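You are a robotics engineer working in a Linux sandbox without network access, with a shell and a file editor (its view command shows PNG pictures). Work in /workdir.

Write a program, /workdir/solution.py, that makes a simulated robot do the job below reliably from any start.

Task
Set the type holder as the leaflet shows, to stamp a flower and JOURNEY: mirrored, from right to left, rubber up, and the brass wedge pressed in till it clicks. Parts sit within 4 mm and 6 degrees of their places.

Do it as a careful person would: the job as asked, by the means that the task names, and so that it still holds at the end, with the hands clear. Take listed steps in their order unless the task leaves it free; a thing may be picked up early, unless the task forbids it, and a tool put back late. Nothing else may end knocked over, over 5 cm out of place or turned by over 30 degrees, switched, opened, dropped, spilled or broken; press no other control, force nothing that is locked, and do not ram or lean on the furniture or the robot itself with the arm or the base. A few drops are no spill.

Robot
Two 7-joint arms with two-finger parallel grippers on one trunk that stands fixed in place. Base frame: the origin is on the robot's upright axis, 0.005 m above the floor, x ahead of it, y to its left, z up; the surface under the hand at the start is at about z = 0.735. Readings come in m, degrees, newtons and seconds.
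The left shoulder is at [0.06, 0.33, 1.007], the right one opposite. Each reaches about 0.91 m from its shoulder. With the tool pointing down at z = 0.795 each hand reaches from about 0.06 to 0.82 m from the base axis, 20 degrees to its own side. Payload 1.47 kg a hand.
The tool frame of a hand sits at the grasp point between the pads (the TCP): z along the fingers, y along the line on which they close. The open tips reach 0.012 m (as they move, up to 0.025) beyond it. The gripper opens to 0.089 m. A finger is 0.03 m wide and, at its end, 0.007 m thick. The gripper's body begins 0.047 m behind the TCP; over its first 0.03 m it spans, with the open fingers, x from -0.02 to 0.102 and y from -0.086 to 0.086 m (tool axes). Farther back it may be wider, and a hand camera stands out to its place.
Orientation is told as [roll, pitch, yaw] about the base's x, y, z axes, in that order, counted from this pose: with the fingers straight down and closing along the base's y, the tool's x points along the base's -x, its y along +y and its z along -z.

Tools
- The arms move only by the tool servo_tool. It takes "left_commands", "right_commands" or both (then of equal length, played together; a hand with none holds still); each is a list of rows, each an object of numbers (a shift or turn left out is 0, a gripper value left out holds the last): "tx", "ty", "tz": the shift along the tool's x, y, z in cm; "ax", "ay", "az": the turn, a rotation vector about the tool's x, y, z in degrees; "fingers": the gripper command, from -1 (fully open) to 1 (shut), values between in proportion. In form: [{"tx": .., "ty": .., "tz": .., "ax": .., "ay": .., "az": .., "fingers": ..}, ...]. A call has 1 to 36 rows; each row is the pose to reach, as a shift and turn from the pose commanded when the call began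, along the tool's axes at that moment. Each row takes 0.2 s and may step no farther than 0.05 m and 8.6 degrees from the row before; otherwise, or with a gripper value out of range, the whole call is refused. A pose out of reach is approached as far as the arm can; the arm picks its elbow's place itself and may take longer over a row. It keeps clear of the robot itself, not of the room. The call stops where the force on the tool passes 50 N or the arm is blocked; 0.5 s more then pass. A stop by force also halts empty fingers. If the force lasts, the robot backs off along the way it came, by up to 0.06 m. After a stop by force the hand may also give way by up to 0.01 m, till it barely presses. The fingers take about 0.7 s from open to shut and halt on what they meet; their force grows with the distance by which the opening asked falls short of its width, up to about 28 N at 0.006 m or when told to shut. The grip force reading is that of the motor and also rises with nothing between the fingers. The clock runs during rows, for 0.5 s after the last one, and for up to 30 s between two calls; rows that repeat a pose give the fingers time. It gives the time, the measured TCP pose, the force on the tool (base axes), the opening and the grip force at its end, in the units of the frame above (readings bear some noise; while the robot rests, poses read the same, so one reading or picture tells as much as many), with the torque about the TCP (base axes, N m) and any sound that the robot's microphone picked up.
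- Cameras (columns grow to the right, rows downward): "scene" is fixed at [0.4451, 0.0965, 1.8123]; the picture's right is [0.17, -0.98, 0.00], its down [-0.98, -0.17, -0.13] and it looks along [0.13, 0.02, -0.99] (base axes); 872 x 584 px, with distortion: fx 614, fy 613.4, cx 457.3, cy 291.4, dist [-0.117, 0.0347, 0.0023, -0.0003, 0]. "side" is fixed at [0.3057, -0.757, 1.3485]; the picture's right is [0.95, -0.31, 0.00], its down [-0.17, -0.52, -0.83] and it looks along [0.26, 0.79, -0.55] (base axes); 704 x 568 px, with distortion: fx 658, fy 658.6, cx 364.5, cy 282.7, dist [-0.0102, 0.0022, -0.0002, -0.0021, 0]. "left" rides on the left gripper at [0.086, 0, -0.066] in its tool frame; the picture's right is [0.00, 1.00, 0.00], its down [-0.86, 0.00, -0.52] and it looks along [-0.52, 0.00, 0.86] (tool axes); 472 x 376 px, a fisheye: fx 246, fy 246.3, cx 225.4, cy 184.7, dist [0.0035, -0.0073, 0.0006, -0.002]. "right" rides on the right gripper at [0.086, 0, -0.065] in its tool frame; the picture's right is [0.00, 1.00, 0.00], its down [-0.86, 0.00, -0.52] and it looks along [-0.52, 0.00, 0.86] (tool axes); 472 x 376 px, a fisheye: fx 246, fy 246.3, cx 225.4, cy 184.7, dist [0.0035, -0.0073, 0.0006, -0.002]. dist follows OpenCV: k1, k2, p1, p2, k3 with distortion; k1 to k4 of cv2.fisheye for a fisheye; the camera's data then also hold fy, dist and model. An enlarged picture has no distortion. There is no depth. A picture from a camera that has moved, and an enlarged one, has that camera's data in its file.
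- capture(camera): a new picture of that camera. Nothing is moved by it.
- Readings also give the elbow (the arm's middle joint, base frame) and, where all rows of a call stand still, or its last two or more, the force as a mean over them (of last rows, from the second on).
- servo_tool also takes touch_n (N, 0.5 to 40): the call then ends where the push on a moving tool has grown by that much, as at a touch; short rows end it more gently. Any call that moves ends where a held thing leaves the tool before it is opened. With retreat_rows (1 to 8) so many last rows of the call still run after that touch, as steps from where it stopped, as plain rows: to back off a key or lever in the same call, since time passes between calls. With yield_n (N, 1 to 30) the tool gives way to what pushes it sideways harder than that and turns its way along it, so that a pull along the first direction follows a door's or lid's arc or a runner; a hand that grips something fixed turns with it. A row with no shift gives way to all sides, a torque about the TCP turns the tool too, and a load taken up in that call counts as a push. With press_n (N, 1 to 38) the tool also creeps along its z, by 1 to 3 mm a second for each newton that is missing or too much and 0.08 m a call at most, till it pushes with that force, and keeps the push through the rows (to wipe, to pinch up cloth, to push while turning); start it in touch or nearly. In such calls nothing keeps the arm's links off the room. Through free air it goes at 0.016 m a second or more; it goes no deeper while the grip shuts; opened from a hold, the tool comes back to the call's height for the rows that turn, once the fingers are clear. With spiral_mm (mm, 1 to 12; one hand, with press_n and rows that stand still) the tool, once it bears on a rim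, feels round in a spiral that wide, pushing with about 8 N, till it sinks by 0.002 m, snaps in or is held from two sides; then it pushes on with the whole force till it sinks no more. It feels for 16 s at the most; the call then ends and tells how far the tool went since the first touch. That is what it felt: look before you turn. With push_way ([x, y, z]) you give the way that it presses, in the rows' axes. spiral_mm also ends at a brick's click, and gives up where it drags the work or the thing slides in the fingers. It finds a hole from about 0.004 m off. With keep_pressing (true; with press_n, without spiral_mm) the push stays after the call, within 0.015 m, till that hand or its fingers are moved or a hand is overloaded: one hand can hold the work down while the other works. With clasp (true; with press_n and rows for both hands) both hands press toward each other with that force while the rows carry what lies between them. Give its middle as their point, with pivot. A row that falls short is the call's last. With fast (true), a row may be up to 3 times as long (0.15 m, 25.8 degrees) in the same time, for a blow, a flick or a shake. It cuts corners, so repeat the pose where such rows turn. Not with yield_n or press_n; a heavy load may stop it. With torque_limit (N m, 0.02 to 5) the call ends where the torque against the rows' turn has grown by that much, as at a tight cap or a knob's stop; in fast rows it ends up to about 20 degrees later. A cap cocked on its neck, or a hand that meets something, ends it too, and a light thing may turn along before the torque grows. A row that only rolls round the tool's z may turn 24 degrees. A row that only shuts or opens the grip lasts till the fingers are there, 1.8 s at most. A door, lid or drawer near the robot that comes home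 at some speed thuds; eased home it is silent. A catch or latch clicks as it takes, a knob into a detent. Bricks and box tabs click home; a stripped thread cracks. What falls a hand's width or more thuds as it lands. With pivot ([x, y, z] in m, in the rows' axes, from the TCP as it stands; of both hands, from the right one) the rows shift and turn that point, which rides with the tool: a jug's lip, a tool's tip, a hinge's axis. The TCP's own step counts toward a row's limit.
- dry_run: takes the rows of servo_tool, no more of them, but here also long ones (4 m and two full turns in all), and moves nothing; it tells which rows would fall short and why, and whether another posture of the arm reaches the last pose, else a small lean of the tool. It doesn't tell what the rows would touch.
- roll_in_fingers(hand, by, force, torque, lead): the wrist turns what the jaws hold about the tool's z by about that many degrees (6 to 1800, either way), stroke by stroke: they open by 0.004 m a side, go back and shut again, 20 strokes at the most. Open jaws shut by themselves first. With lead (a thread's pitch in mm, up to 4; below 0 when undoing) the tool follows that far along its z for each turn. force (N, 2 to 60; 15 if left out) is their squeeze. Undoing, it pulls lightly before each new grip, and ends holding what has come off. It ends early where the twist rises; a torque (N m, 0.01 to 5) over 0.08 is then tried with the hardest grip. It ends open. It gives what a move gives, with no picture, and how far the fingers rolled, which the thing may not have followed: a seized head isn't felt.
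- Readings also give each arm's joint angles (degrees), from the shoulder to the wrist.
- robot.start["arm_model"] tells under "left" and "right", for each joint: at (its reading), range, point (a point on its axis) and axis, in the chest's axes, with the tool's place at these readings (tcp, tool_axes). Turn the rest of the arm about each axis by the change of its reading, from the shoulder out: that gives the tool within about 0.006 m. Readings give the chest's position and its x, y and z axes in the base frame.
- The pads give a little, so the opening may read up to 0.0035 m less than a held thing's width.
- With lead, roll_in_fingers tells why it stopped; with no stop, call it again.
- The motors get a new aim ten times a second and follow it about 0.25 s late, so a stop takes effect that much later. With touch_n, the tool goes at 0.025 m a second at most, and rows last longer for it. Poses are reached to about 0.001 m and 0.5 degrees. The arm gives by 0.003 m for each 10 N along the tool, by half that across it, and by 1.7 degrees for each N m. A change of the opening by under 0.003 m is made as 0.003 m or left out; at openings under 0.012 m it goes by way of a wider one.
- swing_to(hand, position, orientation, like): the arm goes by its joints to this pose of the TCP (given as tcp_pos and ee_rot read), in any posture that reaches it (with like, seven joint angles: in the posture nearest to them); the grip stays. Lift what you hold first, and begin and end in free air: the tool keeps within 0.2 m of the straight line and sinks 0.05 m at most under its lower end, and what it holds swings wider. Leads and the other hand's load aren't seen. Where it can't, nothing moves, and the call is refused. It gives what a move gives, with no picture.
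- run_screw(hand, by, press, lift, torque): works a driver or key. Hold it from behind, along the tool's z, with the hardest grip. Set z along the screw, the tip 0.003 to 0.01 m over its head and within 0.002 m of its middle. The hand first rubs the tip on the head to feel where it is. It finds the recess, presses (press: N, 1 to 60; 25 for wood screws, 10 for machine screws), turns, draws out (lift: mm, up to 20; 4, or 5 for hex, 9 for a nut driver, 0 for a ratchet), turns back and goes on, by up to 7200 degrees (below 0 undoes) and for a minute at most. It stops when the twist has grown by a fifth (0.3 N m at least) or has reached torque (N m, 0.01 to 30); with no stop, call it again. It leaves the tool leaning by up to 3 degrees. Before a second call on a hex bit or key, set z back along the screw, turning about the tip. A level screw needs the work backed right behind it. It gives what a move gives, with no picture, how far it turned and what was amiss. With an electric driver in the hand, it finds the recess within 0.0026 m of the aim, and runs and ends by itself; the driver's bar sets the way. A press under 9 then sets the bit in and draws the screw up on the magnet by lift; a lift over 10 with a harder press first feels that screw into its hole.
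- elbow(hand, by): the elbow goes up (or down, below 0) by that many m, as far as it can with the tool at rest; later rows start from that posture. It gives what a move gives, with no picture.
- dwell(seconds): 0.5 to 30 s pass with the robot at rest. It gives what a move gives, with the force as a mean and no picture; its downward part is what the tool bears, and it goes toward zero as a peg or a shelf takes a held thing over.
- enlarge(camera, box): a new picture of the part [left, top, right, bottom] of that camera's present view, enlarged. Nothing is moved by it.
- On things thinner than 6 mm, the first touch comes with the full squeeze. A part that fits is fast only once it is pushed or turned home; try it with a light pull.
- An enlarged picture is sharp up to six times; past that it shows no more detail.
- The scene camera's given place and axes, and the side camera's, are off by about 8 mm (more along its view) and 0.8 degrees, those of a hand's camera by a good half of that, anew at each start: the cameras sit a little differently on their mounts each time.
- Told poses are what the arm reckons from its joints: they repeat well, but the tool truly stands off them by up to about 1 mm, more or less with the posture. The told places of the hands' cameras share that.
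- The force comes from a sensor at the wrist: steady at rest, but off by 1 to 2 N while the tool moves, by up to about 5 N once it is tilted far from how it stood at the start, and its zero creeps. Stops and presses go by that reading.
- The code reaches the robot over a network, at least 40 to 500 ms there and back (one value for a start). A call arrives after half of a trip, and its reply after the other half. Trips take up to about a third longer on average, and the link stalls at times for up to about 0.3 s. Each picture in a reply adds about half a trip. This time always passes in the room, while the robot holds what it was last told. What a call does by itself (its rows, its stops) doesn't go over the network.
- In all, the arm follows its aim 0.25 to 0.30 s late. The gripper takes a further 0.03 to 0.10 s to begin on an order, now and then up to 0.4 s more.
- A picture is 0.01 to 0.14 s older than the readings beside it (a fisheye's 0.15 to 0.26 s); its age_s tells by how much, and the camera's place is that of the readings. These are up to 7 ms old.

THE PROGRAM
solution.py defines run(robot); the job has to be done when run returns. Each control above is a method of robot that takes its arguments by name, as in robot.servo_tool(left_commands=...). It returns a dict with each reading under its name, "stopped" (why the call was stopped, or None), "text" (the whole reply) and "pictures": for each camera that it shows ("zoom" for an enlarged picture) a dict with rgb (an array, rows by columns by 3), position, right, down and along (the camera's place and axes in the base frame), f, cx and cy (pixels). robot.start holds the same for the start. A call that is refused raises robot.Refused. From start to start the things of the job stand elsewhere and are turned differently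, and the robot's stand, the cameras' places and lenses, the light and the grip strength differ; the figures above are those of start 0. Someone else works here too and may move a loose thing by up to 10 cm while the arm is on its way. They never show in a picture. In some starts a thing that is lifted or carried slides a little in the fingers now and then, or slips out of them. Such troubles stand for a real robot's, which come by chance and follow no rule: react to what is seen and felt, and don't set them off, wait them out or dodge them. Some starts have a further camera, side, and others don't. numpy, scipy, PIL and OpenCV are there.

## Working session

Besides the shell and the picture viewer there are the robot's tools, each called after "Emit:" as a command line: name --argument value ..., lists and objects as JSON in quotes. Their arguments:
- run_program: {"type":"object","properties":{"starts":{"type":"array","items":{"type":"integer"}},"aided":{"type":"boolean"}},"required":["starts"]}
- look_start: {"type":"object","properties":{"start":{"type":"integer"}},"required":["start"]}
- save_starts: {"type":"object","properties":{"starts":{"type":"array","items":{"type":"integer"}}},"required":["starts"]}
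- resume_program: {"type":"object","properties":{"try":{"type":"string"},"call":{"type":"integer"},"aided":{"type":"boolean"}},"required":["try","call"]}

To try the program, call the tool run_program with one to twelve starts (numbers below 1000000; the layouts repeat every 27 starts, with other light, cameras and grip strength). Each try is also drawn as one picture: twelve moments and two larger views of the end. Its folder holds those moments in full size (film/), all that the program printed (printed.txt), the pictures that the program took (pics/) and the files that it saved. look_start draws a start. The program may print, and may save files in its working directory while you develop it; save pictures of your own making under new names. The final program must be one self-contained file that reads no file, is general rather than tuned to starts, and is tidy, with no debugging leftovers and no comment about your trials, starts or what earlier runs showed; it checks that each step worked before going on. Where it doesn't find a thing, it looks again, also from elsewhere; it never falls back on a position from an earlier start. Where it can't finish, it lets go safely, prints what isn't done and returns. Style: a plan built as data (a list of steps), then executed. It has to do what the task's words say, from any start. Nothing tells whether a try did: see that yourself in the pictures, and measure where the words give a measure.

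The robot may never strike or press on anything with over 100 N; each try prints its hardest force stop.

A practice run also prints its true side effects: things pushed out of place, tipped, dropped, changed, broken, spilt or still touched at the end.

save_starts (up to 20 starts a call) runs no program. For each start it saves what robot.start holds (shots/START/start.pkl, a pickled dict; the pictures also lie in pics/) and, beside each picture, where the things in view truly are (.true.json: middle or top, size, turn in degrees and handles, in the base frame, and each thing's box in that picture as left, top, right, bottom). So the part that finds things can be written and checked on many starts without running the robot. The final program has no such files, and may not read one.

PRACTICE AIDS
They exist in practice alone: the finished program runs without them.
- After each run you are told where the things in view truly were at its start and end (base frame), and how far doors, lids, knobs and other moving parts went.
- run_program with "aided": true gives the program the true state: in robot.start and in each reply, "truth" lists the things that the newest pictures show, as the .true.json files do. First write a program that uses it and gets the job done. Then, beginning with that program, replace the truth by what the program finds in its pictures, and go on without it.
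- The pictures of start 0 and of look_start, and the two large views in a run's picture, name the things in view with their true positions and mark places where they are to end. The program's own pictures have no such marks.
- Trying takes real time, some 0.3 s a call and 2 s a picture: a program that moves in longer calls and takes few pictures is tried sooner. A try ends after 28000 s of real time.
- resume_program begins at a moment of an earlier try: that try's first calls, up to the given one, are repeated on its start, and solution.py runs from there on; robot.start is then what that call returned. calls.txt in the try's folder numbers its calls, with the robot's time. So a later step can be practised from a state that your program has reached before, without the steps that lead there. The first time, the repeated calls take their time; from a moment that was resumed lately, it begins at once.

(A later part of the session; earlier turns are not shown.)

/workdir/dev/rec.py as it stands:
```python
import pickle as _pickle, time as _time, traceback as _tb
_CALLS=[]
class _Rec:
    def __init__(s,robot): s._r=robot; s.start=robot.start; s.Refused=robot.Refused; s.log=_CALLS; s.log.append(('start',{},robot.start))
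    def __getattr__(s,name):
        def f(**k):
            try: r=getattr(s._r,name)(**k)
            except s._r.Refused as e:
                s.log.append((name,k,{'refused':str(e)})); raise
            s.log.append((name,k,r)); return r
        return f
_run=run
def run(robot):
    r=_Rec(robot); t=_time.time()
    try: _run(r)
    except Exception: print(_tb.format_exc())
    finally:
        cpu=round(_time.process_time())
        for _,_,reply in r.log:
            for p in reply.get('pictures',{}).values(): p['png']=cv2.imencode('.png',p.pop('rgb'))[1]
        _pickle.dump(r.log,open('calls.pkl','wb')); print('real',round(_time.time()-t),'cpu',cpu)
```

Emit:
run_program --starts '[27,28,29,30,31,32,33,34,36,37,38,39]' --aided true

```text
start 27: the program ran to its end; ended at 653 s after 382 calls; force stops 0; side effects: none; picture: runs/018_start27/film.png
truly, at the start (base frame, m): flower type block middle [0.541, 0.212, 0.749], turned 144.0 degrees; letter j type block middle [0.714, -0.284, 0.749], turned 168.0 degrees; letter o type block middle [0.806, 0.359, 0.749], turned 40.0 degrees; letter u type block middle [0.614, -0.363, 0.749], turned -81.0 degrees; letter r type block middle [0.603, 0.26, 0.749], turned -172.0 degrees; letter n type block middle [0.44, 0.003, 0.749], turned 143.0 degrees; letter e type block middle [0.595, 0.189, 0.749], turned -11.0 degrees; letter y type block middle [0.672, 0.257, 0.749], turned -154.0 degrees; brass wedge middle [0.677, 0.004, 0.743], turned -26.0 degrees; type holder middle [0.595, 0.024, 0.746], turned -89.0 degrees
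truly, at the end (base frame, m): flower type block middle [0.597, -0.047, 0.76], turned 91.0 degrees; letter j type block middle [0.596, -0.029, 0.76], turned -89.0 degrees; letter o type block middle [0.596, -0.011, 0.76], turned -89.0 degrees; letter u type block middle [0.596, 0.01, 0.76], turned -89.0 degrees; letter r type block middle [0.595, 0.028, 0.76], turned -89.0 degrees; letter n type block middle [0.595, 0.047, 0.76], turned 91.0 degrees; letter e type block middle [0.595, 0.065, 0.76], turned -89.0 degrees; letter y type block middle [0.595, 0.081, 0.76], turned -89.0 degrees; brass wedge middle [0.595, 0.099, 0.758], turned -89.0 degrees
Done.
real 483 cpu 15

start 28: the program ran to its end; ended at 562 s after 384 calls; force stops 0; side effects: none; picture: runs/018_start28/film.png
truly, at the start (base frame, m): flower type block middle [0.472, 0.02, 0.755], turned -125.0 degrees; letter j type block middle [0.597, -0.345, 0.755], turned -49.0 degrees; letter o type block middle [0.584, -0.266, 0.755], turned -107.0 degrees; letter u type block middle [0.571, -0.544, 0.755], turned -94.0 degrees; letter r type block middle [0.472, 0.093, 0.755], turned 4.0 degrees; letter n type block middle [0.467, -0.197, 0.755], turned 1.0 degrees; letter e type block middle [0.444, -0.109, 0.755], turned -37.0 degrees; letter y type block middle [0.378, -0.1, 0.755], turned -10.0 degrees; brass wedge middle [0.674, 0.076, 0.749], turned 177.0 degrees; type holder middle [0.537, -0.132, 0.753], turned -91.0 degrees; leaflet middle [0.801, -0.194, 0.88], turned -87.0 degrees
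truly, at the end (base frame, m): flower type block middle [0.536, -0.204, 0.767], turned -91.0 degrees; letter j type block middle [0.537, -0.185, 0.767], turned -91.0 degrees; letter o type block middle [0.537, -0.167, 0.767], turned -90.0 degrees; letter u type block middle [0.537, -0.146, 0.767], turned -91.0 degrees; letter r type block middle [0.537, -0.127, 0.767], turned -91.0 degrees; letter n type block middle [0.538, -0.107, 0.767], turned 89.0 degrees; letter e type block middle [0.537, -0.089, 0.767], turned -91.0 degrees; letter y type block middle [0.538, -0.073, 0.767], turned -91.0 degrees; brass wedge middle [0.538, -0.057, 0.764], turned -91.0 degrees
set the J block: the part slipped out of the right hand
Done.
real 425 cpu 13

start 29: the program ran to its end; ended at 515 s after 338 calls; force stops 0; side effects: none; picture: runs/018_start29/film.png
truly, at the start (base frame, m): flower type block middle [0.462, 0.027, 0.759], turned -39.0 degrees; letter j type block middle [0.478, -0.113, 0.759], turned -23.0 degrees; letter o type block middle [0.582, 0.125, 0.759], turned -38.0 degrees; letter u type block middle [0.571, -0.144, 0.759], turned -7.0 degrees; letter r type block middle [0.628, -0.156, 0.759], turned 103.0 degrees; letter n type block middle [0.431, -0.207, 0.759], turned -178.0 degrees; letter e type block middle [0.673, 0.059, 0.759], turned -166.0 degrees; letter y type block middle [0.665, 0.119, 0.759], turned -14.0 degrees; brass wedge middle [0.618, 0.178, 0.753], turned 45.0 degrees; type holder middle [0.623, -0.018, 0.756], turned -87.0 degrees
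truly, at the end (base frame, m): flower type block middle [0.627, -0.091, 0.77], turned 3.0 degrees; letter j type block middle [0.626, -0.071, 0.77], turned -87.0 degrees; letter o type block middle [0.625, -0.053, 0.77], turned -87.0 degrees; letter u type block middle [0.625, -0.032, 0.77], turned -87.0 degrees; letter r type block middle [0.623, -0.013, 0.77], turned -87.0 degrees; letter n type block middle [0.622, 0.006, 0.77], turned -87.0 degrees; letter e type block middle [0.622, 0.025, 0.77], turned -87.0 degrees; letter y type block middle [0.621, 0.042, 0.77], turned -87.0 degrees; brass wedge middle [0.62, 0.059, 0.768], turned 93.0 degrees
Done.
real 388 cpu 11

start 30: the program ran to its end; ended at 726 s after 457 calls; force stops 0; side effects: none; picture: runs/018_start30/film.png
truly, at the start (base frame, m): flower type block middle [0.8, 0.079, 0.762], turned 129.0 degrees; letter j type block middle [0.627, -0.35, 0.762], turned 165.0 degrees; letter o type block middle [0.676, -0.148, 0.762], turned -135.0 degrees; letter u type block middle [0.635, -0.296, 0.762], turned -42.0 degrees; letter r type block middle [0.473, 0.015, 0.762], turned -42.0 degrees; letter n type block middle [0.479, -0.214, 0.762], turned -53.0 degrees; letter e type block middle [0.453, -0.141, 0.762], turned 127.0 degrees; letter y type block middle [0.704, 0.209, 0.762], turned 117.0 degrees; brass wedge middle [0.721, 0.076, 0.756], turned -67.0 degrees; type holder middle [0.571, -0.11, 0.76], turned -92.0 degrees; leaflet middle [0.822, -0.209, 0.88], turned -92.0 degrees
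truly, at the end (base frame, m): flower type block middle [0.569, -0.186, 0.774], turned 178.0 degrees; letter j type block middle [0.57, -0.166, 0.774], turned -92.0 degrees; letter o type block middle [0.57, -0.147, 0.774], turned -92.0 degrees; letter u type block middle [0.571, -0.125, 0.774], turned -92.0 degrees; letter r type block middle [0.572, -0.105, 0.774], turned -92.0 degrees; letter n type block middle [0.572, -0.085, 0.774], turned -92.0 degrees; letter e type block middle [0.573, -0.065, 0.774], turned -92.0 degrees; letter y type block middle [0.573, -0.048, 0.774], turned -92.0 degrees; brass wedge middle [0.574, -0.03, 0.772], turned 88.0 degrees
set the J block: the fingers shut without the J between them
set the Y block: the part slipped out of the left hand
set the wedge on its pin: the part slipped out of the left hand
Done.
real 517 cpu 20

start 31: the program ran to its end; ended at 624 s after 355 calls; force stops 0; side effects: none; picture: runs/018_start31/film.png
truly, at the start (base frame, m): flower type block middle [0.636, -0.04, 0.757], turned -82.0 degrees; letter j type block middle [0.53, -0.218, 0.757], turned -116.0 degrees; letter o type block middle [0.597, 0.201, 0.757], turned 94.0 degrees; letter u type block middle [0.531, -0.308, 0.757], turned -142.0 degrees; letter r type block middle [0.541, 0.233, 0.757], turned -23.0 degrees; letter n type block middle [0.481, -0.098, 0.757], turned -39.0 degrees; letter e type block middle [0.674, -0.258, 0.757], turned 155.0 degrees; letter y type block middle [0.544, 0.103, 0.757], turned -72.0 degrees; brass wedge middle [0.688, 0.031, 0.75], turned 133.0 degrees; type holder middle [0.58, -0.145, 0.754], turned -86.0 degrees
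truly, at the end (base frame, m): flower type block middle [0.585, -0.218, 0.768], turned 4.0 degrees; letter j type block middle [0.584, -0.199, 0.768], turned -86.0 degrees; letter o type block middle [0.583, -0.18, 0.768], turned 94.0 degrees; letter u type block middle [0.582, -0.159, 0.768], turned -86.0 degrees; letter r type block middle [0.58, -0.141, 0.768], turned -86.0 degrees; letter n type block middle [0.579, -0.121, 0.768], turned -86.0 degrees; letter e type block middle [0.578, -0.103, 0.768], turned -86.0 degrees; letter y type block middle [0.577, -0.086, 0.768], turned -86.0 degrees; brass wedge middle [0.575, -0.069, 0.766], turned 94.0 degrees
Done.
real 437 cpu 12

start 32: the program ran to its end; ended at 601 s after 407 calls; force stops 0; side effects: none; picture: runs/018_start32/film.png
truly, at the start (base frame, m): flower type block middle [0.719, -0.021, 0.748], turned 83.0 degrees; letter j type block middle [0.724, -0.242, 0.748], turned -65.0 degrees; letter o type block middle [0.566, 0.109, 0.748], turned 158.0 degrees; letter u type block middle [0.578, -0.319, 0.748], turned -145.0 degrees; letter r type block middle [0.674, -0.148, 0.748], turned 61.0 degrees; letter n type block middle [0.736, -0.453, 0.748], turned 23.0 degrees; letter e type block middle [0.727, -0.15, 0.748], turned -127.0 degrees; letter y type block middle [0.533, 0.004, 0.748], turned -98.0 degrees; brass wedge middle [0.562, 0.162, 0.741], turned -158.0 degrees; type holder middle [0.624, -0.114, 0.745], turned -94.0 degrees
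truly, at the end (base frame, m): flower type block middle [0.619, -0.188, 0.759], turned 176.0 degrees; letter j type block middle [0.621, -0.168, 0.759], turned -94.0 degrees; letter o type block middle [0.622, -0.149, 0.759], turned -94.0 degrees; letter u type block middle [0.624, -0.128, 0.759], turned -94.0 degrees; letter r type block middle [0.625, -0.109, 0.759], turned -94.0 degrees; letter n type block middle [0.627, -0.089, 0.759], turned 86.0 degrees; letter e type block middle [0.628, -0.07, 0.759], turned -94.0 degrees; letter y type block middle [0.629, -0.053, 0.759], turned -94.0 degrees; brass wedge middle [0.63, -0.036, 0.757], turned 86.0 degrees
set the R block: the part slipped out of the right hand
Done.
real 461 cpu 13

start 33: the program ran to its end; ended at 621 s after 341 calls; force stops 0; side effects: none; picture: runs/018_start33/film.png
truly, at the start (base frame, m): flower type block middle [0.482, -0.019, 0.748], turned 177.0 degrees; letter j type block middle [0.724, -0.114, 0.748], turned -95.0 degrees; letter o type block middle [0.43, 0.033, 0.748], turned 117.0 degrees; letter u type block middle [0.712, -0.267, 0.748], turned 55.0 degrees; letter r type block middle [0.719, 0.104, 0.748], turned 160.0 degrees; letter n type block middle [0.562, -0.248, 0.748], turned 30.0 degrees; letter e type block middle [0.692, -0.074, 0.748], turned 89.0 degrees; letter y type block middle [0.639, 0.047, 0.748], turned 161.0 degrees; brass wedge middle [0.634, 0.129, 0.742], turned 22.0 degrees; type holder middle [0.602, -0.111, 0.746], turned -95.0 degrees
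truly, at the end (base frame, m): flower type block middle [0.597, -0.182, 0.76], turned -95.0 degrees; letter j type block middle [0.599, -0.163, 0.76], turned -94.0 degrees; letter o type block middle [0.6, -0.145, 0.76], turned 85.0 degrees; letter u type block middle [0.602, -0.125, 0.76], turned -95.0 degrees; letter r type block middle [0.604, -0.106, 0.76], turned -95.0 degrees; letter n type block middle [0.605, -0.087, 0.76], turned 85.0 degrees; letter e type block middle [0.607, -0.069, 0.76], turned -95.0 degrees; letter y type block middle [0.608, -0.052, 0.76], turned -95.0 degrees; brass wedge middle [0.609, -0.036, 0.757], turned 85.0 degrees
Done.
real 435 cpu 13

start 34: the program ran to its end; ended at 602 s after 354 calls; force stops 0; side effects: none; picture: runs/018_start34/film.png
truly, at the start (base frame, m): flower type block middle [0.619, 0.122, 0.747], turned -1.0 degrees; letter j type block middle [0.657, -0.435, 0.747], turned 91.0 degrees; letter o type block middle [0.567, 0.051, 0.747], turned 164.0 degrees; letter u type block middle [0.568, -0.419, 0.747], turned -21.0 degrees; letter r type block middle [0.651, -0.009, 0.747], turned -174.0 degrees; letter n type block middle [0.595, -0.314, 0.747], turned -35.0 degrees; letter e type block middle [0.438, -0.227, 0.747], turned 125.0 degrees; letter y type block middle [0.473, -0.129, 0.747], turned -144.0 degrees; brass wedge middle [0.661, 0.165, 0.74], turned 121.0 degrees; type holder middle [0.578, -0.132, 0.744], turned -93.0 degrees; leaflet middle [0.851, -0.157, 0.869], turned -91.0 degrees
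truly, at the end (base frame, m): flower type block middle [0.574, -0.205, 0.758], turned 87.0 degrees; letter j type block middle [0.576, -0.186, 0.758], turned -93.0 degrees; letter o type block middle [0.577, -0.167, 0.758], turned -93.0 degrees; letter u type block middle [0.578, -0.146, 0.758], turned -93.0 degrees; letter r type block middle [0.578, -0.127, 0.758], turned -93.0 degrees; letter n type block middle [0.58, -0.107, 0.758], turned 87.0 degrees; letter e type block middle [0.581, -0.088, 0.758], turned -93.0 degrees; letter y type block middle [0.582, -0.071, 0.758], turned -93.0 degrees; brass wedge middle [0.583, -0.054, 0.756], turned 87.0 degrees
Done.
real 438 cpu 11

start 36: the program ran to its end; ended at 543 s after 339 calls; force stops 0; side effects: none; picture: runs/018_start36/film.png
truly, at the start (base frame, m): flower type block middle [0.48, -0.027, 0.761], turned 9.0 degrees; letter j type block middle [0.67, -0.243, 0.761], turned 6.0 degrees; letter o type block middle [0.516, -0.181, 0.761], turned 13.0 degrees; letter u type block middle [0.588, -0.25, 0.761], turned -166.0 degrees; letter r type block middle [0.673, 0.215, 0.761], turned 103.0 degrees; letter n type block middle [0.643, -0.305, 0.761], turned -101.0 degrees; letter e type block middle [0.666, -0.126, 0.761], turned 21.0 degrees; letter y type block middle [0.612, 0.174, 0.761], turned -141.0 degrees; brass wedge middle [0.664, -0.011, 0.754], turned 62.0 degrees; type holder middle [0.579, -0.103, 0.758], turned -90.0 degrees; leaflet middle [0.831, -0.03, 0.89], turned -89.0 degrees
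truly, at the end (base frame, m): flower type block middle [0.58, -0.178, 0.772], turned 90.0 degrees; letter j type block middle [0.58, -0.158, 0.772], turned -90.0 degrees; letter o type block middle [0.58, -0.139, 0.772], turned 90.0 degrees; letter u type block middle [0.58, -0.117, 0.772], turned -90.0 degrees; letter r type block middle [0.58, -0.097, 0.772], turned -90.0 degrees; letter n type block middle [0.58, -0.077, 0.772], turned -90.0 degrees; letter e type block middle [0.58, -0.058, 0.772], turned -90.0 degrees; letter y type block middle [0.58, -0.041, 0.772], turned -90.0 degrees; brass wedge middle [0.58, -0.024, 0.77], turned -90.0 degrees
Done.
real 405 cpu 13

start 37: the program ran to its end; ended at 574 s after 388 calls; force stops 0; side effects: none; picture: runs/018_start37/film.png
truly, at the start (base frame, m): flower type block middle [0.63, 0.01, 0.756], turned -19.0 degrees; letter j type block middle [0.397, -0.285, 0.756], turned -63.0 degrees; letter o type block middle [0.567, 0.14, 0.756], turned -23.0 degrees; letter u type block middle [0.631, -0.214, 0.756], turned -141.0 degrees; letter r type block middle [0.522, 0.042, 0.756], turned 10.0 degrees; letter n type block middle [0.525, -0.263, 0.756], turned 89.0 degrees; letter e type block middle [0.645, -0.048, 0.756], turned 102.0 degrees; letter y type block middle [0.516, 0.149, 0.756], turned 94.0 degrees; brass wedge middle [0.622, 0.066, 0.75], turned 104.0 degrees; type holder middle [0.574, -0.097, 0.754], turned -91.0 degrees; leaflet middle [0.832, -0.089, 0.882], turned -91.0 degrees
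truly, at the end (base frame, m): flower type block middle [0.573, -0.171, 0.768], turned -2.0 degrees; letter j type block middle [0.573, -0.151, 0.768], turned -92.0 degrees; letter o type block middle [0.573, -0.132, 0.768], turned -92.0 degrees; letter u type block middle [0.574, -0.11, 0.768], turned -92.0 degrees; letter r type block middle [0.574, -0.09, 0.768], turned -91.0 degrees; letter n type block middle [0.575, -0.07, 0.768], turned 89.0 degrees; letter e type block middle [0.576, -0.051, 0.768], turned -91.0 degrees; letter y type block middle [0.576, -0.034, 0.768], turned -92.0 degrees; brass wedge middle [0.576, -0.017, 0.765], turned -92.0 degrees
set the O block: the fingers shut without the O between them
set the wedge on its pin: the part slipped out of the left hand
Done.
real 428 cpu 14

start 38: the program ran to its end; ended at 564 s after 329 calls; force stops 0; side effects: none; picture: runs/018_start38/film.png
truly, at the start (base frame, m): flower type block middle [0.525, 0.151, 0.745], turned 151.0 degrees; letter j type block middle [0.419, -0.03, 0.745], turned -107.0 degrees; letter o type block middle [0.63, 0.026, 0.745], turned 179.0 degrees; letter u type block middle [0.664, -0.163, 0.745], turned 72.0 degrees; letter r type block middle [0.572, -0.186, 0.745], turned -106.0 degrees; letter n type block middle [0.506, -0.115, 0.745], turned 177.0 degrees; letter e type block middle [0.693, -0.265, 0.745], turned -159.0 degrees; letter y type block middle [0.485, 0.23, 0.745], turned 170.0 degrees; brass wedge middle [0.594, 0.157, 0.739], turned 81.0 degrees; type holder middle [0.558, -0.02, 0.743], turned -85.0 degrees; leaflet middle [0.827, 0.073, 0.855], turned -93.0 degrees
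truly, at the end (base frame, m): flower type block middle [0.566, -0.095, 0.757], turned 95.0 degrees; letter j type block middle [0.564, -0.075, 0.757], turned -85.0 degrees; letter o type block middle [0.562, -0.056, 0.757], turned 95.0 degrees; letter u type block middle [0.561, -0.034, 0.757], turned -85.0 degrees; letter r type block middle [0.559, -0.015, 0.757], turned -85.0 degrees; letter n type block middle [0.557, 0.006, 0.757], turned -85.0 degrees; letter e type block middle [0.555, 0.025, 0.757], turned -85.0 degrees; letter y type block middle [0.553, 0.042, 0.757], turned -85.0 degrees; brass wedge middle [0.552, 0.059, 0.755], turned 95.0 degrees
Done.
real 400 cpu 13

start 39: the program ran to its end; ended at 500 s after 340 calls; force stops 0; side effects: none; picture: runs/018_start39/film.png
truly, at the start (base frame, m): flower type block middle [0.672, 0.261, 0.746], turned -109.0 degrees; letter j type block middle [0.586, -0.221, 0.746], turned 47.0 degrees; letter o type block middle [0.662, 0.081, 0.746], turned -40.0 degrees; letter u type block middle [0.543, -0.152, 0.746], turned -115.0 degrees; letter r type block middle [0.654, -0.089, 0.746], turned 127.0 degrees; letter n type block middle [0.472, -0.039, 0.746], turned 58.0 degrees; letter e type block middle [0.407, -0.248, 0.746], turned 45.0 degrees; letter y type block middle [0.499, 0.276, 0.746], turned 93.0 degrees; brass wedge middle [0.643, 0.158, 0.739], turned -62.0 degrees; type holder middle [0.57, 0.002, 0.743], turned -90.0 degrees
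truly, at the end (base frame, m): flower type block middle [0.569, -0.074, 0.758], turned 179.0 degrees; letter j type block middle [0.569, -0.054, 0.758], turned -91.0 degrees; letter o type block middle [0.569, -0.034, 0.758], turned -91.0 degrees; letter u type block middle [0.57, -0.011, 0.758], turned -91.0 degrees; letter r type block middle [0.57, 0.008, 0.758], turned -90.0 degrees; letter n type block middle [0.57, 0.029, 0.758], turned 90.0 degrees; letter e type block middle [0.57, 0.048, 0.758], turned -90.0 degrees; letter y type block middle [0.571, 0.065, 0.758], turned -90.0 degrees; brass wedge middle [0.571, 0.082, 0.755], turned 89.0 degrees
Done.
real 379 cpu 13
```

```bash
cd /workdir && ls && cat dev/build.py && wc -l src/*.py && cat dev/seed.py dev/log.py dev/drop.py
```

```text
dev
my
pics
runs
shots
solution.py
src
start0
"""build.py [devfile]: concatenate src/ into solution.py; with a dev file, append the recorder and that file."""
import sys,glob
text=''.join(open(f).read() for f in sorted(glob.glob('/workdir/src/*.py'))).rstrip('\n')+'\n'
if len(sys.argv)>1:
    text+='\n\n'+''.join(open(f).read()+'\n' for f in sys.argv[1:] if f!='rec')+open('/workdir/dev/rec.py').read()
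open('/workdir/solution.py','w').write(text)
  190 src/a_shapes.py
  306 src/b_vision.py
  372 src/c_finding.py
  177 src/d_arm.py
  157 src/e_grasps.py
  431 src/f_job.py
 1633 total
SEED=3
DROPS=0
np.set_printoptions(precision=2,suppress=True,linewidth=200)
_LOG=open('log.txt','w')
def log(*a):
    out=[]
    for v in a:
        if isinstance(v,np.ndarray) and v.shape==(3,) and 0.7<v[2]<0.9 and 0.2<v[0]<1 and abs(v[1])<0.7: v=np.array2string(v,precision=4)
        out.append(f'{v:.3f}' if isinstance(v,float) else str(v))
    _LOG.write(f'[{len(_CALLS)-1}] '+' '.join(out)+'\n'); _LOG.flush()
_print=print
def print(*a): _print(*a); log('##',*a)
# dev: let each part fall near its place the first time that it is brought there
_rng=np.random.default_rng(SEED); _dropped=Counter(); _seat=Job.seat
def _dropping(self,move):
    if _dropped[move.part.name]<DROPS:
        _dropped[move.part.name]+=1; b=self.bench; arm=move.arm
        rng=np.random.default_rng([SEED,int(b.table*1e5),len(_dropped)])
        k=rng.choice([0.15,0.5,1.0,1.0])
        off=b.holder[:3,:3]@np.array([rng.normal(0,15*k),rng.normal(0,17*k),0])*MM
        goal=b.turned(move.part,move.goal,turn('z',rng.normal(0,15*k)))
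        self.travel(arm,shift(*off)@shift(z=CARRY_HEIGHT-FLOOR_HEIGHT*b.mm)@goal@move.grasp)
        arm.grip(0.045); self.held=None
        raise Trouble('dev drop')
    return _seat(self,move)
Job.seat=_dropping
_ov=Job.overview
def _overview(self):
    v=_ov(self); T=_CALLS[-1][2].get('truth'); T=T['things'] if isinstance(T,dict) else T
    for p in self.bench.missing() if self.before is not None and len(self.bench.missing())<4 else []:
        for t in T:
            if t['name'].startswith((p.name+' ','letter '+p.name.lower(),'brass '+p.name)): log('truth',p.name,t['centre'],(carry(inverse(self.bench.holder),t['centre'])/MM).round(),t['yaw'],t['tilt'])
    return v
Job.overview=_overview
_p2=print
def print(*a): (log('##',*a) if 'dev drop' in str(a) else _p2(*a))
```

```bash
cd /workdir && cat src/f_job.py
```

```text
# ------------------------------------------------------------------------------------------------
# The job
# ------------------------------------------------------------------------------------------------

# Views of the holder for calibration: wrist roll, pitch, distance, and the point looked at along it.
CALIBRATION_VIEWS = [(0, 0, 0.22, 0.0), (-120, 0, 0.08, 0.04), (-65, 25, 0.08, -0.04), (-40, 0, 0.08, -0.04),
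                     (0, 30, 0.20, 0.0), (65, 25, 0.08, 0.04), (120, 0, 0.08, -0.04), (100, 0, 0.20, 0.0)]
IN_HAND_DOUBT = [4 * MM, 1.5 * MM, 4 * MM, 0.3, 5, 1.0]
IN_HOLDER_DOUBT = [4 * MM, 1.5 * MM, 2 * MM, 2, 2, 2]
# Ways into the channel, tried in turn: the gap kept from the neighbour on the way down, and a shift across.
ENTRIES = [(3.5 * MM, 0.0), (5 * MM, MM), (5 * MM, -MM)]
TOUCH, HARDEST_PRESS = 3.0, 40.0


class Job:
    def __init__(self, robot):
        self.link = Link(robot)
        self.arms = [Arm(self.link, "right"), Arm(self.link, "left")]
        self.bench = Bench(TABLE_HEIGHT)
        self.scene_fix = np.eye(4)
        self.before = None       # the scene camera's view before the last part was taken from the mat
        self.unsure = set()      # parts that need a close look before they are taken
        self.held = None         # the move under way
        self.way_back = None     # where its part can be put down if it goes wrong
        self.clicked = self.inspected = False

    # Looking ------------------------------------------------------------------------------------

    def overview(self):
        self.park()
        picture = self.link.call("capture", camera="scene")["pictures"]["scene"]
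        return View(picture, self.scene_fix, mat_tone(picture, level_grid([0.55, 0, self.bench.table], 0.2, 0.35, 0.004)))

    def holder_close_up(self, view):
        return self.link.zoom("scene", view, carry(self.bench.holder, corners([-0.15, -0.07, 0], [0.15, 0.07, 0])))

    def look_from(self, arm, point, heading, pitch, distance, points):
        """A picture with the tool aimed at a point, leaning back towards the shoulder if need be, or None."""
        pivot = shift(*point) @ turn("z", bearing(point - arm.shoulder))
        hand, leaflet = gripper_boxes(WIDE_OPEN, WIDE_OPEN), np.vstack([self.bench.leaflet, np.zeros(3)])
        for lean in range(0, 41, 4):
            aimed = tool_pose(point, heading, pitch) @ shift(z=-distance - lean * MM)
            tool = pivot @ turn("y", -lean) @ inverse(pivot) @ aimed
            if arm.reaches(tool) and clearance(tool, hand, leaflet, self.bench.table + 0.03) > 0.015:
                self.travel(arm, tool, opening=WIDE_OPEN)
                return arm.look(points)
        return None

    def calibrate(self, arm):
        """Find the hand camera's true place from views of the holder. The first arm also measures the holder."""
        bench, first = self.bench, not any(other.calibrated for other in self.arms)
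        outward, box = bearing(bench.holder[:3, 3] - arm.shoulder), np.vstack(bench.holder_boxes())
        box += (box - box.mean(axis=0)) * 0.2
        arm.camera.fix[:], arm.bias = np.eye(4), np.zeros(3)
        views = [self.look_from(arm, carry(bench.holder, [along, 0, 0.012]), outward + roll, pitch, distance, box)
                 for roll, pitch, distance, along in CALIBRATION_VIEWS]
        views = [view for view in views if view]
        if len(views) < 4:
            raise Trouble(f"the {arm.hand} camera cannot be brought round the holder")
        grid = level_grid(bench.holder[:3, 3], 0.12, 0.15, 0.004)
        arm.camera.tone = np.median([mat_tone(view.picture, grid) for view in views], axis=0)
        measured = replace(bench)
        share = measured.calibrate([View(view.picture, view.fix, arm.camera.tone) for view in views],
                                   *((0.02, 0.03) if first else (1 * MM, 0.002)))
        log("calib", arm.hand, len(views), share, measured.holder[:3, 3], bearing(measured.holder[:3, 0]), measured.scale, arm.camera.fix[:3, 3] / MM)
        if share < 0.55:
            raise Trouble(f"the holder's edges were not clear to the {arm.hand} camera")
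        if first:
            self.bench = measured
        arm.bias, arm.calibrated = (self.bench.holder - measured.holder)[:3, 3], True
        arm.aim = shift(*arm.bias) @ arm.aim

    def measure_holder(self):
        """Find the holder from afar, measure it with each hand's camera, and correct the scene camera by it."""
        self.scene_fix[:] = np.eye(4)
        if not any(arm.calibrated for arm in self.arms):
            view, bench = self.overview(), self.bench
            rough, _ = match_holder(view, np.array([0.6, -0.05, bench.table]), 0.25, range(0, 180, 3), (0.97, 1.04), 3 * MM)
            bench.holder, bench.leaflet = brass_end_first(view, rough), leaflet_points(view, bench.table)
        for arm in sorted(self.arms, key=lambda arm: np.linalg.norm(arm.shoulder - self.bench.holder[:3, 3])):
            if not arm.calibrated:
                self.calibrate(arm)
        view, bench = self.overview(), self.bench
        close = self.holder_close_up(view)
        share = replace(bench).calibrate([close], 1e-5, 1e-5)
        log("scene", share, self.scene_fix[:3, 3] / MM)
        if share < 0.5:
            raise Trouble("the holder's edges were not clear to the scene camera")
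        bench.holder, bench.leaflet = brass_end_first(close, bench.holder), leaflet_points(view, bench.table)
        self.before = view

    def survey(self, view):
        """Bring the places of the loose parts up to date. Returns the spots of things that are not told yet."""
        bench = self.bench
        spots, bench.free_spots = table_map(view, self.before, bench)
        for part in [PARTS[name] for name in bench.poses if not bench.is_seated(PARTS[name])]:
            gaps = [np.linalg.norm((spot - bench.middle(part, bench.poses[part.name]))[:2]) for spot in spots]
            if gaps and min(gaps) < 0.009:
                del spots[int(np.argmin(gaps))]
            else:
                del bench.poses[part.name]
        seen = []
        for spot in spots if bench.missing() else []:
            if not any(within(box[:, :2], spot) for box in bench.holder_boxes()):
                around = spot + corners([-0.035, -0.035, 0], [0.035, 0.035, 0])
                close = next((close for _, close in seen if close.shows(around).all()), None)
                seen.append((spot, close or self.link.zoom("scene", view, around)))
        bench.identify([part for part in bench.missing() if part.glyph], seen, FACES[:1], 0.7)
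        self.unsure.update(part.name for part in bench.missing())
        bench.identify(bench.missing(), seen, FACES, 0.5)
        return [spot for spot in spots if not bench.explains(spot)]

    def examine(self, part, spot, eye):
        """Look at a spot from all sides and note what lies there, and how. Tells whether it is the part, flat on the mat."""
        bench, pose = self.bench, self.bench.poses.pop(part.name, None)
        low, high = (np.append(cast(spot[None], eye, bench.table + z), bench.table + z) for z in (0.007, 0.055))
        middles = [low, high] if pose is None else [spot]
        near_place = part.glyph and np.linalg.norm((spot - bench.place(part)[:3, 3])[:2]) < 0.025
        middles += [bench.middle(part, bench.place(part))] if near_place else []
        region = np.vstack([middle + corners([-0.024] * 3, [0.024] * 3) for middle in middles])
        arm = min(self.arms, key=lambda arm: np.linalg.norm(arm.shoulder - spot))
        headings = sorted(side_headings(bench.holder if pose is None else pose),
                          key=lambda heading: wrap(heading - bearing(spot - arm.shoulder)))
        views = [self.look_from(arm, region.mean(axis=0) + 0.02 * turn("z", heading)[:3, 0], heading, 0, 0.075, region)
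                 for heading in headings]
        views = [view for view in views if view]
        if not views or near_place and any(self.shows_seated(part, view) for view in views):
            return False
        if pose is not None and self.shows_flat(part, views, pose):
            return True
        box = bench.find_box(part, views, low, high)
        log("box", part.name, box.share, box.evidence, carry(inverse(bench.holder), bench.middle(part, box.pose)) / MM, bench.middle(part, box.pose), box.pose[2, :3])
        if box.share > 0.45 and bench.box(part, box.pose)[:, 2].min() < bench.table + 0.004:
            for suspect in sorted(PARTS.values(), key=lambda other: (other is not part, other.name in bench.poses)):
                if self.shows_flat(suspect, views, box.pose):
                    return suspect is part
        if box.share > 0.68:
            bench.poses[part.name] = box.pose
            if part is WEDGE and np.linalg.norm(bench.middle(part, box.pose) - bench.middle(part, bench.place(part))) < 0.0035:
                bench.seated.add(part.name)   # it only gets this low with the pin in its hole
        return False

    def shows_flat(self, part, views, box):
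        """Whether the views show the part flat on the mat, lying about as the box does; if so, its pose is noted."""
        sighting = self.bench.tell_face(part, views, box)
        log("examine", part.name, len(views), sighting.share, self.bench.middle(part, sighting.pose), sighting.pose[:3, 2])
        if sighting.share > 0.75:
            self.bench.poses[part.name] = sighting.pose
            self.bench.seated.discard(part.name)
            self.unsure.discard(part.name)
        return sighting.share > 0.75

    def find(self, part):
        """Make sure of where the part is. Tells whether it is flat on the mat; then the line is checked, too."""
        view, bench = self.overview(), self.bench
        spots = self.survey(view)
        flat = part.name in bench.poses and part.name not in self.unsure
        if part.name in bench.poses:
            spots.insert(0, bench.middle(part, bench.poses[part.name]))
        for spot in spots + [bench.middle(part, bench.place(part))]:
            flat = flat or self.examine(part, spot, view.eye)
            if flat:
                self.inspect([other for other in BLOCKS if bench.is_seated(other)])
                self.before = view
            if part.name in bench.poses:
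                return flat
        raise Trouble(f"the {part.name} was not found")

    def relocate(self, arm, part):
        """Measure a part on the mat from where the hand is."""
        bench, pose = self.bench, self.bench.poses.pop(part.name)
        view = arm.look(bench.box(part, pose, 0.012))
        poses = [bench.turned(part, pose, turn("z", angle)) for angle in (0, -6, 6, -12, 12)]
        sighting = bench.refine(part, [view], bench.match(part, view, poses, 0.012)[1])
        if sighting.share < 0.8:
            sighting = best_of([sighting, bench.refine(part, [view], pose, edges=faint_edges)])
        log("relocate", part.name, round(sighting.share, 2), (sighting.pose - pose)[:3, 3] / MM, angle_between(sighting.pose, pose))
        if sighting.share < 0.6:
            raise Trouble(f"the {part.name} is not where it was seen")
        bench.poses[part.name] = sighting.pose

    def shows_seated(self, part, view):
        """Whether a hand camera's view shows the part in its place; if so, its pose is noted."""
        bench = self.bench
        sighting = bench.gauge(part, view, bench.place(part), IN_HOLDER_DOUBT)
        log("seated", part.name, (inverse(bench.place(part)) @ sighting.pose)[:3, 3] / MM, angle_between(bench.place(part), sighting.pose), "share", round(sighting.share * 100))
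        if sighting.share > 0.6 and bench.is_place(part, sighting.pose):
            bench.poses[part.name] = sighting.pose
            bench.seated.add(part.name)
        return bench.is_seated(part)

    def inspect(self, parts):
        """Check that the parts sit in their places: from above, and from close by where one doesn't show so."""
        self.park()
        bench, close = self.bench, self.holder_close_up(self.before)
        for part in parts:
            sighting = bench.gauge(part, close, bench.place(part), [2 * MM, MM, 0.1 * MM, 0.1, 0.1, 3])
            log("inspect", part.name, sighting.share, motion(inverse(bench.place(part)) @ sighting.pose)[[0, 1, 5]] * [1e3, 1e3, 1])
            if sighting.share < 0.5 or not bench.is_place(part, sighting.pose):
                bench.seated.discard(part.name)
                self.unsure.add(part.name)
                self.examine(part, bench.middle(part, bench.place(part)), close.eye)
                self.park()
                if not bench.is_seated(part):
                    raise Trouble(f"the {part.name} does not show in its place")

    def inspect_stamp(self):
        self.inspect(PARTS.values())
        self.inspected = True

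    # Moving -------------------------------------------------------------------------------------

    def park(self):
        for arm in self.arms:
            arm.park()

    def travel(self, arm, target, **options):
        """Go through the free air over the parts, turning only where the leaflet is far enough."""
        for other in self.arms:
            if other is not arm:
                other.park()
        front = np.min(self.bench.leaflet[:, 0], initial=np.inf) - 0.05
        ends = [shift(x=front - end[0, 3]) @ end for end in (arm.aim, target) if end[0, 3] > front]
        arm.go(*ends, target, stride=0.025 if self.held else 0.04, **options)

    def holds(self):
        return self.held is not None and self.held.arm.opening > 0.006

    def pick(self, move):
        arm, part, bench = move.arm, move.part, self.bench
        self.travel(arm, shift(z=CARRY_HEIGHT) @ bench.poses[part.name] @ move.grasp, opening=move.opening)
        if move.kind is not rescuing:
            self.relocate(arm, part)
        pose = bench.poses.pop(part.name)
        tool = pose @ move.grasp
        if clearance(tool, gripper_boxes(move.width, move.opening), bench.obstacles(part), bench.table) < 0.3 * MM:
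            raise Trouble(f"there is less room round the {part.name} than it seemed")
        back = unit(UP - tool[2, 1] * tool[:3, 1])   # upwards, but square to the line on which the fingers close
        arm.go(shift(*0.032 * back) @ tool)
        arm.go(shift(*0.02 * back) @ tool)
        deeper = 1.2 * MM if move.kind is rescuing else 0
        bite = bench.box(part, pose)[:, 2].max() - carry(tool, [0, 0, tip_length(move.width)])[2]
        touched = arm.move(shift(*-deeper * back) @ tool, stride=0.003, touch_n=TOUCH)["stopped"]
        if touched and arm.pose[2, 3] - tool[2, 3] > max(2 * MM, bite / 4):
            log("met", (inverse(tool) @ arm.pose)[:3, 3] / MM)
            raise Trouble(f"a finger met something beside the {part.name}")
        arm.grip(0.0)
        log("grip", part.name, arm.hand, arm.opening / MM, move.width / MM, (inverse(tool) @ arm.pose)[:3, 3] / MM, arm.reading("force"), arm.reading("joint angles"))
        self.held, self.way_back = move, move.goal if move.kind is rescuing else pose
        move.grasp = inverse(pose) @ arm.pose
        if not self.holds():
            raise Trouble(f"the fingers shut without the {part.name} between them")
        arm.go(shift(z=0.004) @ arm.aim, shift(z=CARRY_HEIGHT) @ arm.aim, stride=0.02)

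    def release(self):
        move, self.held = self.held, None
        move.arm.grip(move.opening)
        move.arm.move(shift(z=0.02) @ move.arm.aim, shift(z=CARRY_HEIGHT) @ move.arm.aim, stride=0.02)

    def put_down(self, goal):
        arm, tool = self.held.arm, goal @ self.held.grasp
        self.travel(arm, shift(z=CARRY_HEIGHT) @ tool)
        if not arm.move(shift(z=0.012) @ tool, stride=0.01, touch_n=2 * TOUCH)["stopped"]:
            arm.move(shift(z=-0.004) @ tool, stride=MM, touch_n=TOUCH)
        log("put", (arm.pose - tool)[:3, 3] / MM, arm.reading("joint angles"))
        self.release()

    def sight_holder(self, arm, view):
        """The holder's pose, corrected by the stretch of it that shows in front of the fingers."""
        bench, to_tool = self.bench, inverse(arm.pose) @ self.bench.shape(self.bench.holder)

        def edges_from(eye):
            return [edges.only(carry(to_tool, edges.points)[:, 0] > -0.01) for edges in holder_edges(eye)]

        def moved(x):
            return bench.holder @ nudge([x[0], x[1], 0, 0, 0, x[2]])

        x, borne_out = fit([view], edges_from, lambda x: bench.shape(moved(x)), [0.5 * MM, MM, 0.5], (1.5, 1, 0.6), 0.15)
        log("holder", x * [1e3, 1e3, 1], borne_out.sum(), len(borne_out))
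        return moved(x) if borne_out.sum() >= 15 else bench.holder

    def aim(self, move):
        """Measure the part in the fingers and the holder under it; gives the tool's pose that seats it."""
        arm, part, bench = move.arm, move.part, self.bench
        self.travel(arm, shift(z=CARRY_HEIGHT - FLOOR_HEIGHT * bench.mm) @ move.goal @ move.grasp)
        held = arm.pose @ inverse(move.grasp)
        ahead = carry(arm.pose, corners([0, -0.03, 0], [0.055, 0.03, 0])) * [1, 1, 0] + UP * (bench.table + 0.023)
        view = arm.look(np.vstack([bench.box(part, held, 0.006), ahead]))
        sighting = bench.gauge(part, view, held, IN_HAND_DOUBT, held_edges)
        log("in hand", round(sighting.share, 2), motion(inverse(held) @ sighting.pose) * [1e3, 1e3, 1e3, 1, 1, 1])
        if sighting.share < 0.5 or not self.holds():
            raise Trouble(f"the {part.name} does not show as it should in the fingers")
        move.grasp = inverse(sighting.pose) @ arm.pose
        return self.sight_holder(arm, view) @ inverse(bench.holder) @ move.goal @ move.grasp

    def lower(self, move, tool, gap):
        """Feel the part down beside the line, up to it, and onto the floor or pin. Tells whether it got in."""
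        arm, bench = move.arm, self.bench
        rim = (HOLDER_HEIGHT - FLOOR_HEIGHT) * bench.mm
        closing = rim + 0.002 if move.part is WEDGE else 0.003
        beside = shift(*-gap * bench.holder[:3, 0]) @ tool

        def descend(pose, height, stride, force):
            reply = arm.move(shift(z=height) @ pose, stride=stride, touch_n=force)
            log("  ", round(height / MM, 1), inverse(bench.holder)[:3, :3] @ (arm.pose @ inverse(move.grasp) - tool @ inverse(move.grasp))[:3, 3] / MM, "STOP" if reply["stopped"] else "", inverse(bench.holder)[:3, :3] @ arm.reading("force"))
            return arm.pose[2, 3] - tool[2, 3]

        arm.move(shift(z=0.034) @ beside)
        if descend(beside, rim + 0.002, 0.003, TOUCH) > rim + 0.0035:
            return False
        if move.part is not WEDGE and descend(beside, closing, MM, 2 * TOUCH) > rim - 0.004:
            return False
        descend(tool, closing, 0.7 * MM, TOUCH)
        below = shift(z=tool[2, 3] - arm.aim[2, 3]) @ arm.aim
        return descend(below, -0.003, MM, (4 if move.part is WEDGE else 1.5) * TOUCH) < rim / 2

    def seat(self, move):
        arm, part, bench = move.arm, move.part, self.bench
        self.link.sounds = ""
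        for gap, aside in ENTRIES:
            if self.lower(move, shift(*aside * bench.holder[:3, 1]) @ self.aim(move), gap):
                break
            arm.move(shift(z=0.015) @ arm.aim)
        else:
            raise Trouble(f"the {part.name} does not go into the channel")
        self.clicked = part is WEDGE and self.link.heard_click()
        self.release()
        if not self.shows_seated(part, arm.look(bench.box(part, bench.place(part), 0.012))):
            raise Trouble(f"the {part.name} does not sit in its place")

    def set_part(self, part):
        """Bring a part to its place, first standing it up or bringing it within reach if need be."""
        bench = self.bench
        for _ in range(6):
            flat = self.find(part)
            if bench.is_seated(part):
                return
            pose = bench.poses[part.name]
            move = choose_move(bench, self.arms, part, [seating if is_upright(pose) else tipping, shifting] if flat else [])
            self.unsure.add(part.name)
            if not move:
                raise Trouble(f"no hand can get at the {part.name}")
            log("move", part.name, move.arm.hand, move.kind.__name__, round(move.cost, 1), move.opening, move.goal[:3, 3])
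            try:
                self.pick(move)
                if move.kind is seating:
                    return self.seat(move)
                self.put_down(move.goal)
            except Trouble:
                bench.failed_grasps.append((part.name, bench.middle(part, pose), (pose @ move.grasp)[:3, 1]))
                raise
            self.unsure.discard(part.name)
        raise Trouble(f"the {part.name} could not be brought to the holder")

    def press_wedge(self):
        """Press on the wedge with the shut fingertips, harder step by step, giving way to any side force."""
        arm, tool = choose_press(self.bench, self.arms)
        self.travel(arm, shift(z=0.04) @ tool, opening=0.0)
        if not arm.move(shift(z=0.009) @ tool, stride=0.004, touch_n=2 * TOUCH)["stopped"]:
            arm.move(shift(z=-0.004) @ tool, stride=MM, touch_n=TOUCH)
        touching, proud = arm.aim, arm.pose[2, 3] - tool[2, 3]
        log("touch", arm.hand, (arm.pose - tool)[:3, 3] / MM, arm.reading("force"), arm.opening)
        if not -1.5 * MM < proud < 6.5 * MM:
            self.bench.seated.discard(WEDGE.name)
            raise Trouble(f"the fingertips stopped {proud / MM:.0f} mm from where the wedge's top belongs")
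        for _ in range(30):
            force = arm.reading("force")
            if self.link.heard_click() or force[2] > HARDEST_PRESS or not arm.push(np.append(0.4 * force[:2], -2.0) * MM):
                break
        self.clicked = self.link.heard_click()
        log("pressed", _, (arm.pose - tool)[:3, 3] / MM, force)
        arm.move(touching, shift(z=CARRY_HEIGHT) @ touching, stride=0.01)
        if not self.clicked:
            raise Trouble(f"the wedge did not click under {force[2]:.0f} N")

    def recover(self):
        """Raise the hands over everything, and put down what is held."""
        for arm in self.arms:
            if arm.pose[2, 3] < self.bench.table + 0.11:
                arm.move(shift(z=self.bench.table + 0.12 - arm.pose[2, 3]) @ arm.aim, stride=0.02)
        if self.holds():
            self.put_down(self.way_back)
        self.held = None

    def give_up(self):
        """Set down whatever is still held right where it is, and take the hands away."""
        if self.holds():
            self.held.arm.move(shift(z=-0.15) @ self.held.arm.aim, stride=0.003, touch_n=TOUCH)
            self.release()
        self.park()


@dataclass
class Step:
    text: str
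    do: Callable
    is_done: Callable


def setting(part, text):
    return Step(text, lambda job: job.set_part(part), lambda job: job.bench.is_seated(part) or job.clicked)


PLAN = [Step("measure the holder", Job.measure_holder, lambda job: job.before is not None),
        *(setting(block, f"set the {block.name} block") for block in BLOCKS),
        setting(WEDGE, "set the wedge on its pin"),
        Step("press the wedge in till it clicks", Job.press_wedge, lambda job: job.clicked),
        Step("take the hands away and look over the stamp", Job.inspect_stamp, lambda job: job.inspected)]
TRIES = 10


def run(robot):
    """Do the first step of the plan that isn't done, until none is left or one has used up its tries."""
    job, tries = Job(robot), Counter()

    def attempt(text, action):
        try:
            action(job)
        except Trouble as trouble:
            print(f"{text}: {trouble}")
            return False
        return True

    while open_steps := [step for step in PLAN if not step.is_done(job)]:
        step = open_steps[0]
        tries[step.text] += 1
        if tries[step.text] > TRIES or not (attempt(step.text, step.do) or any(attempt("recover", Job.recover) for _ in range(3))):
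            attempt("give up", Job.give_up)
            print("Not done: " + "; ".join(step.text for step in open_steps))
            return
    print("Done.")
```

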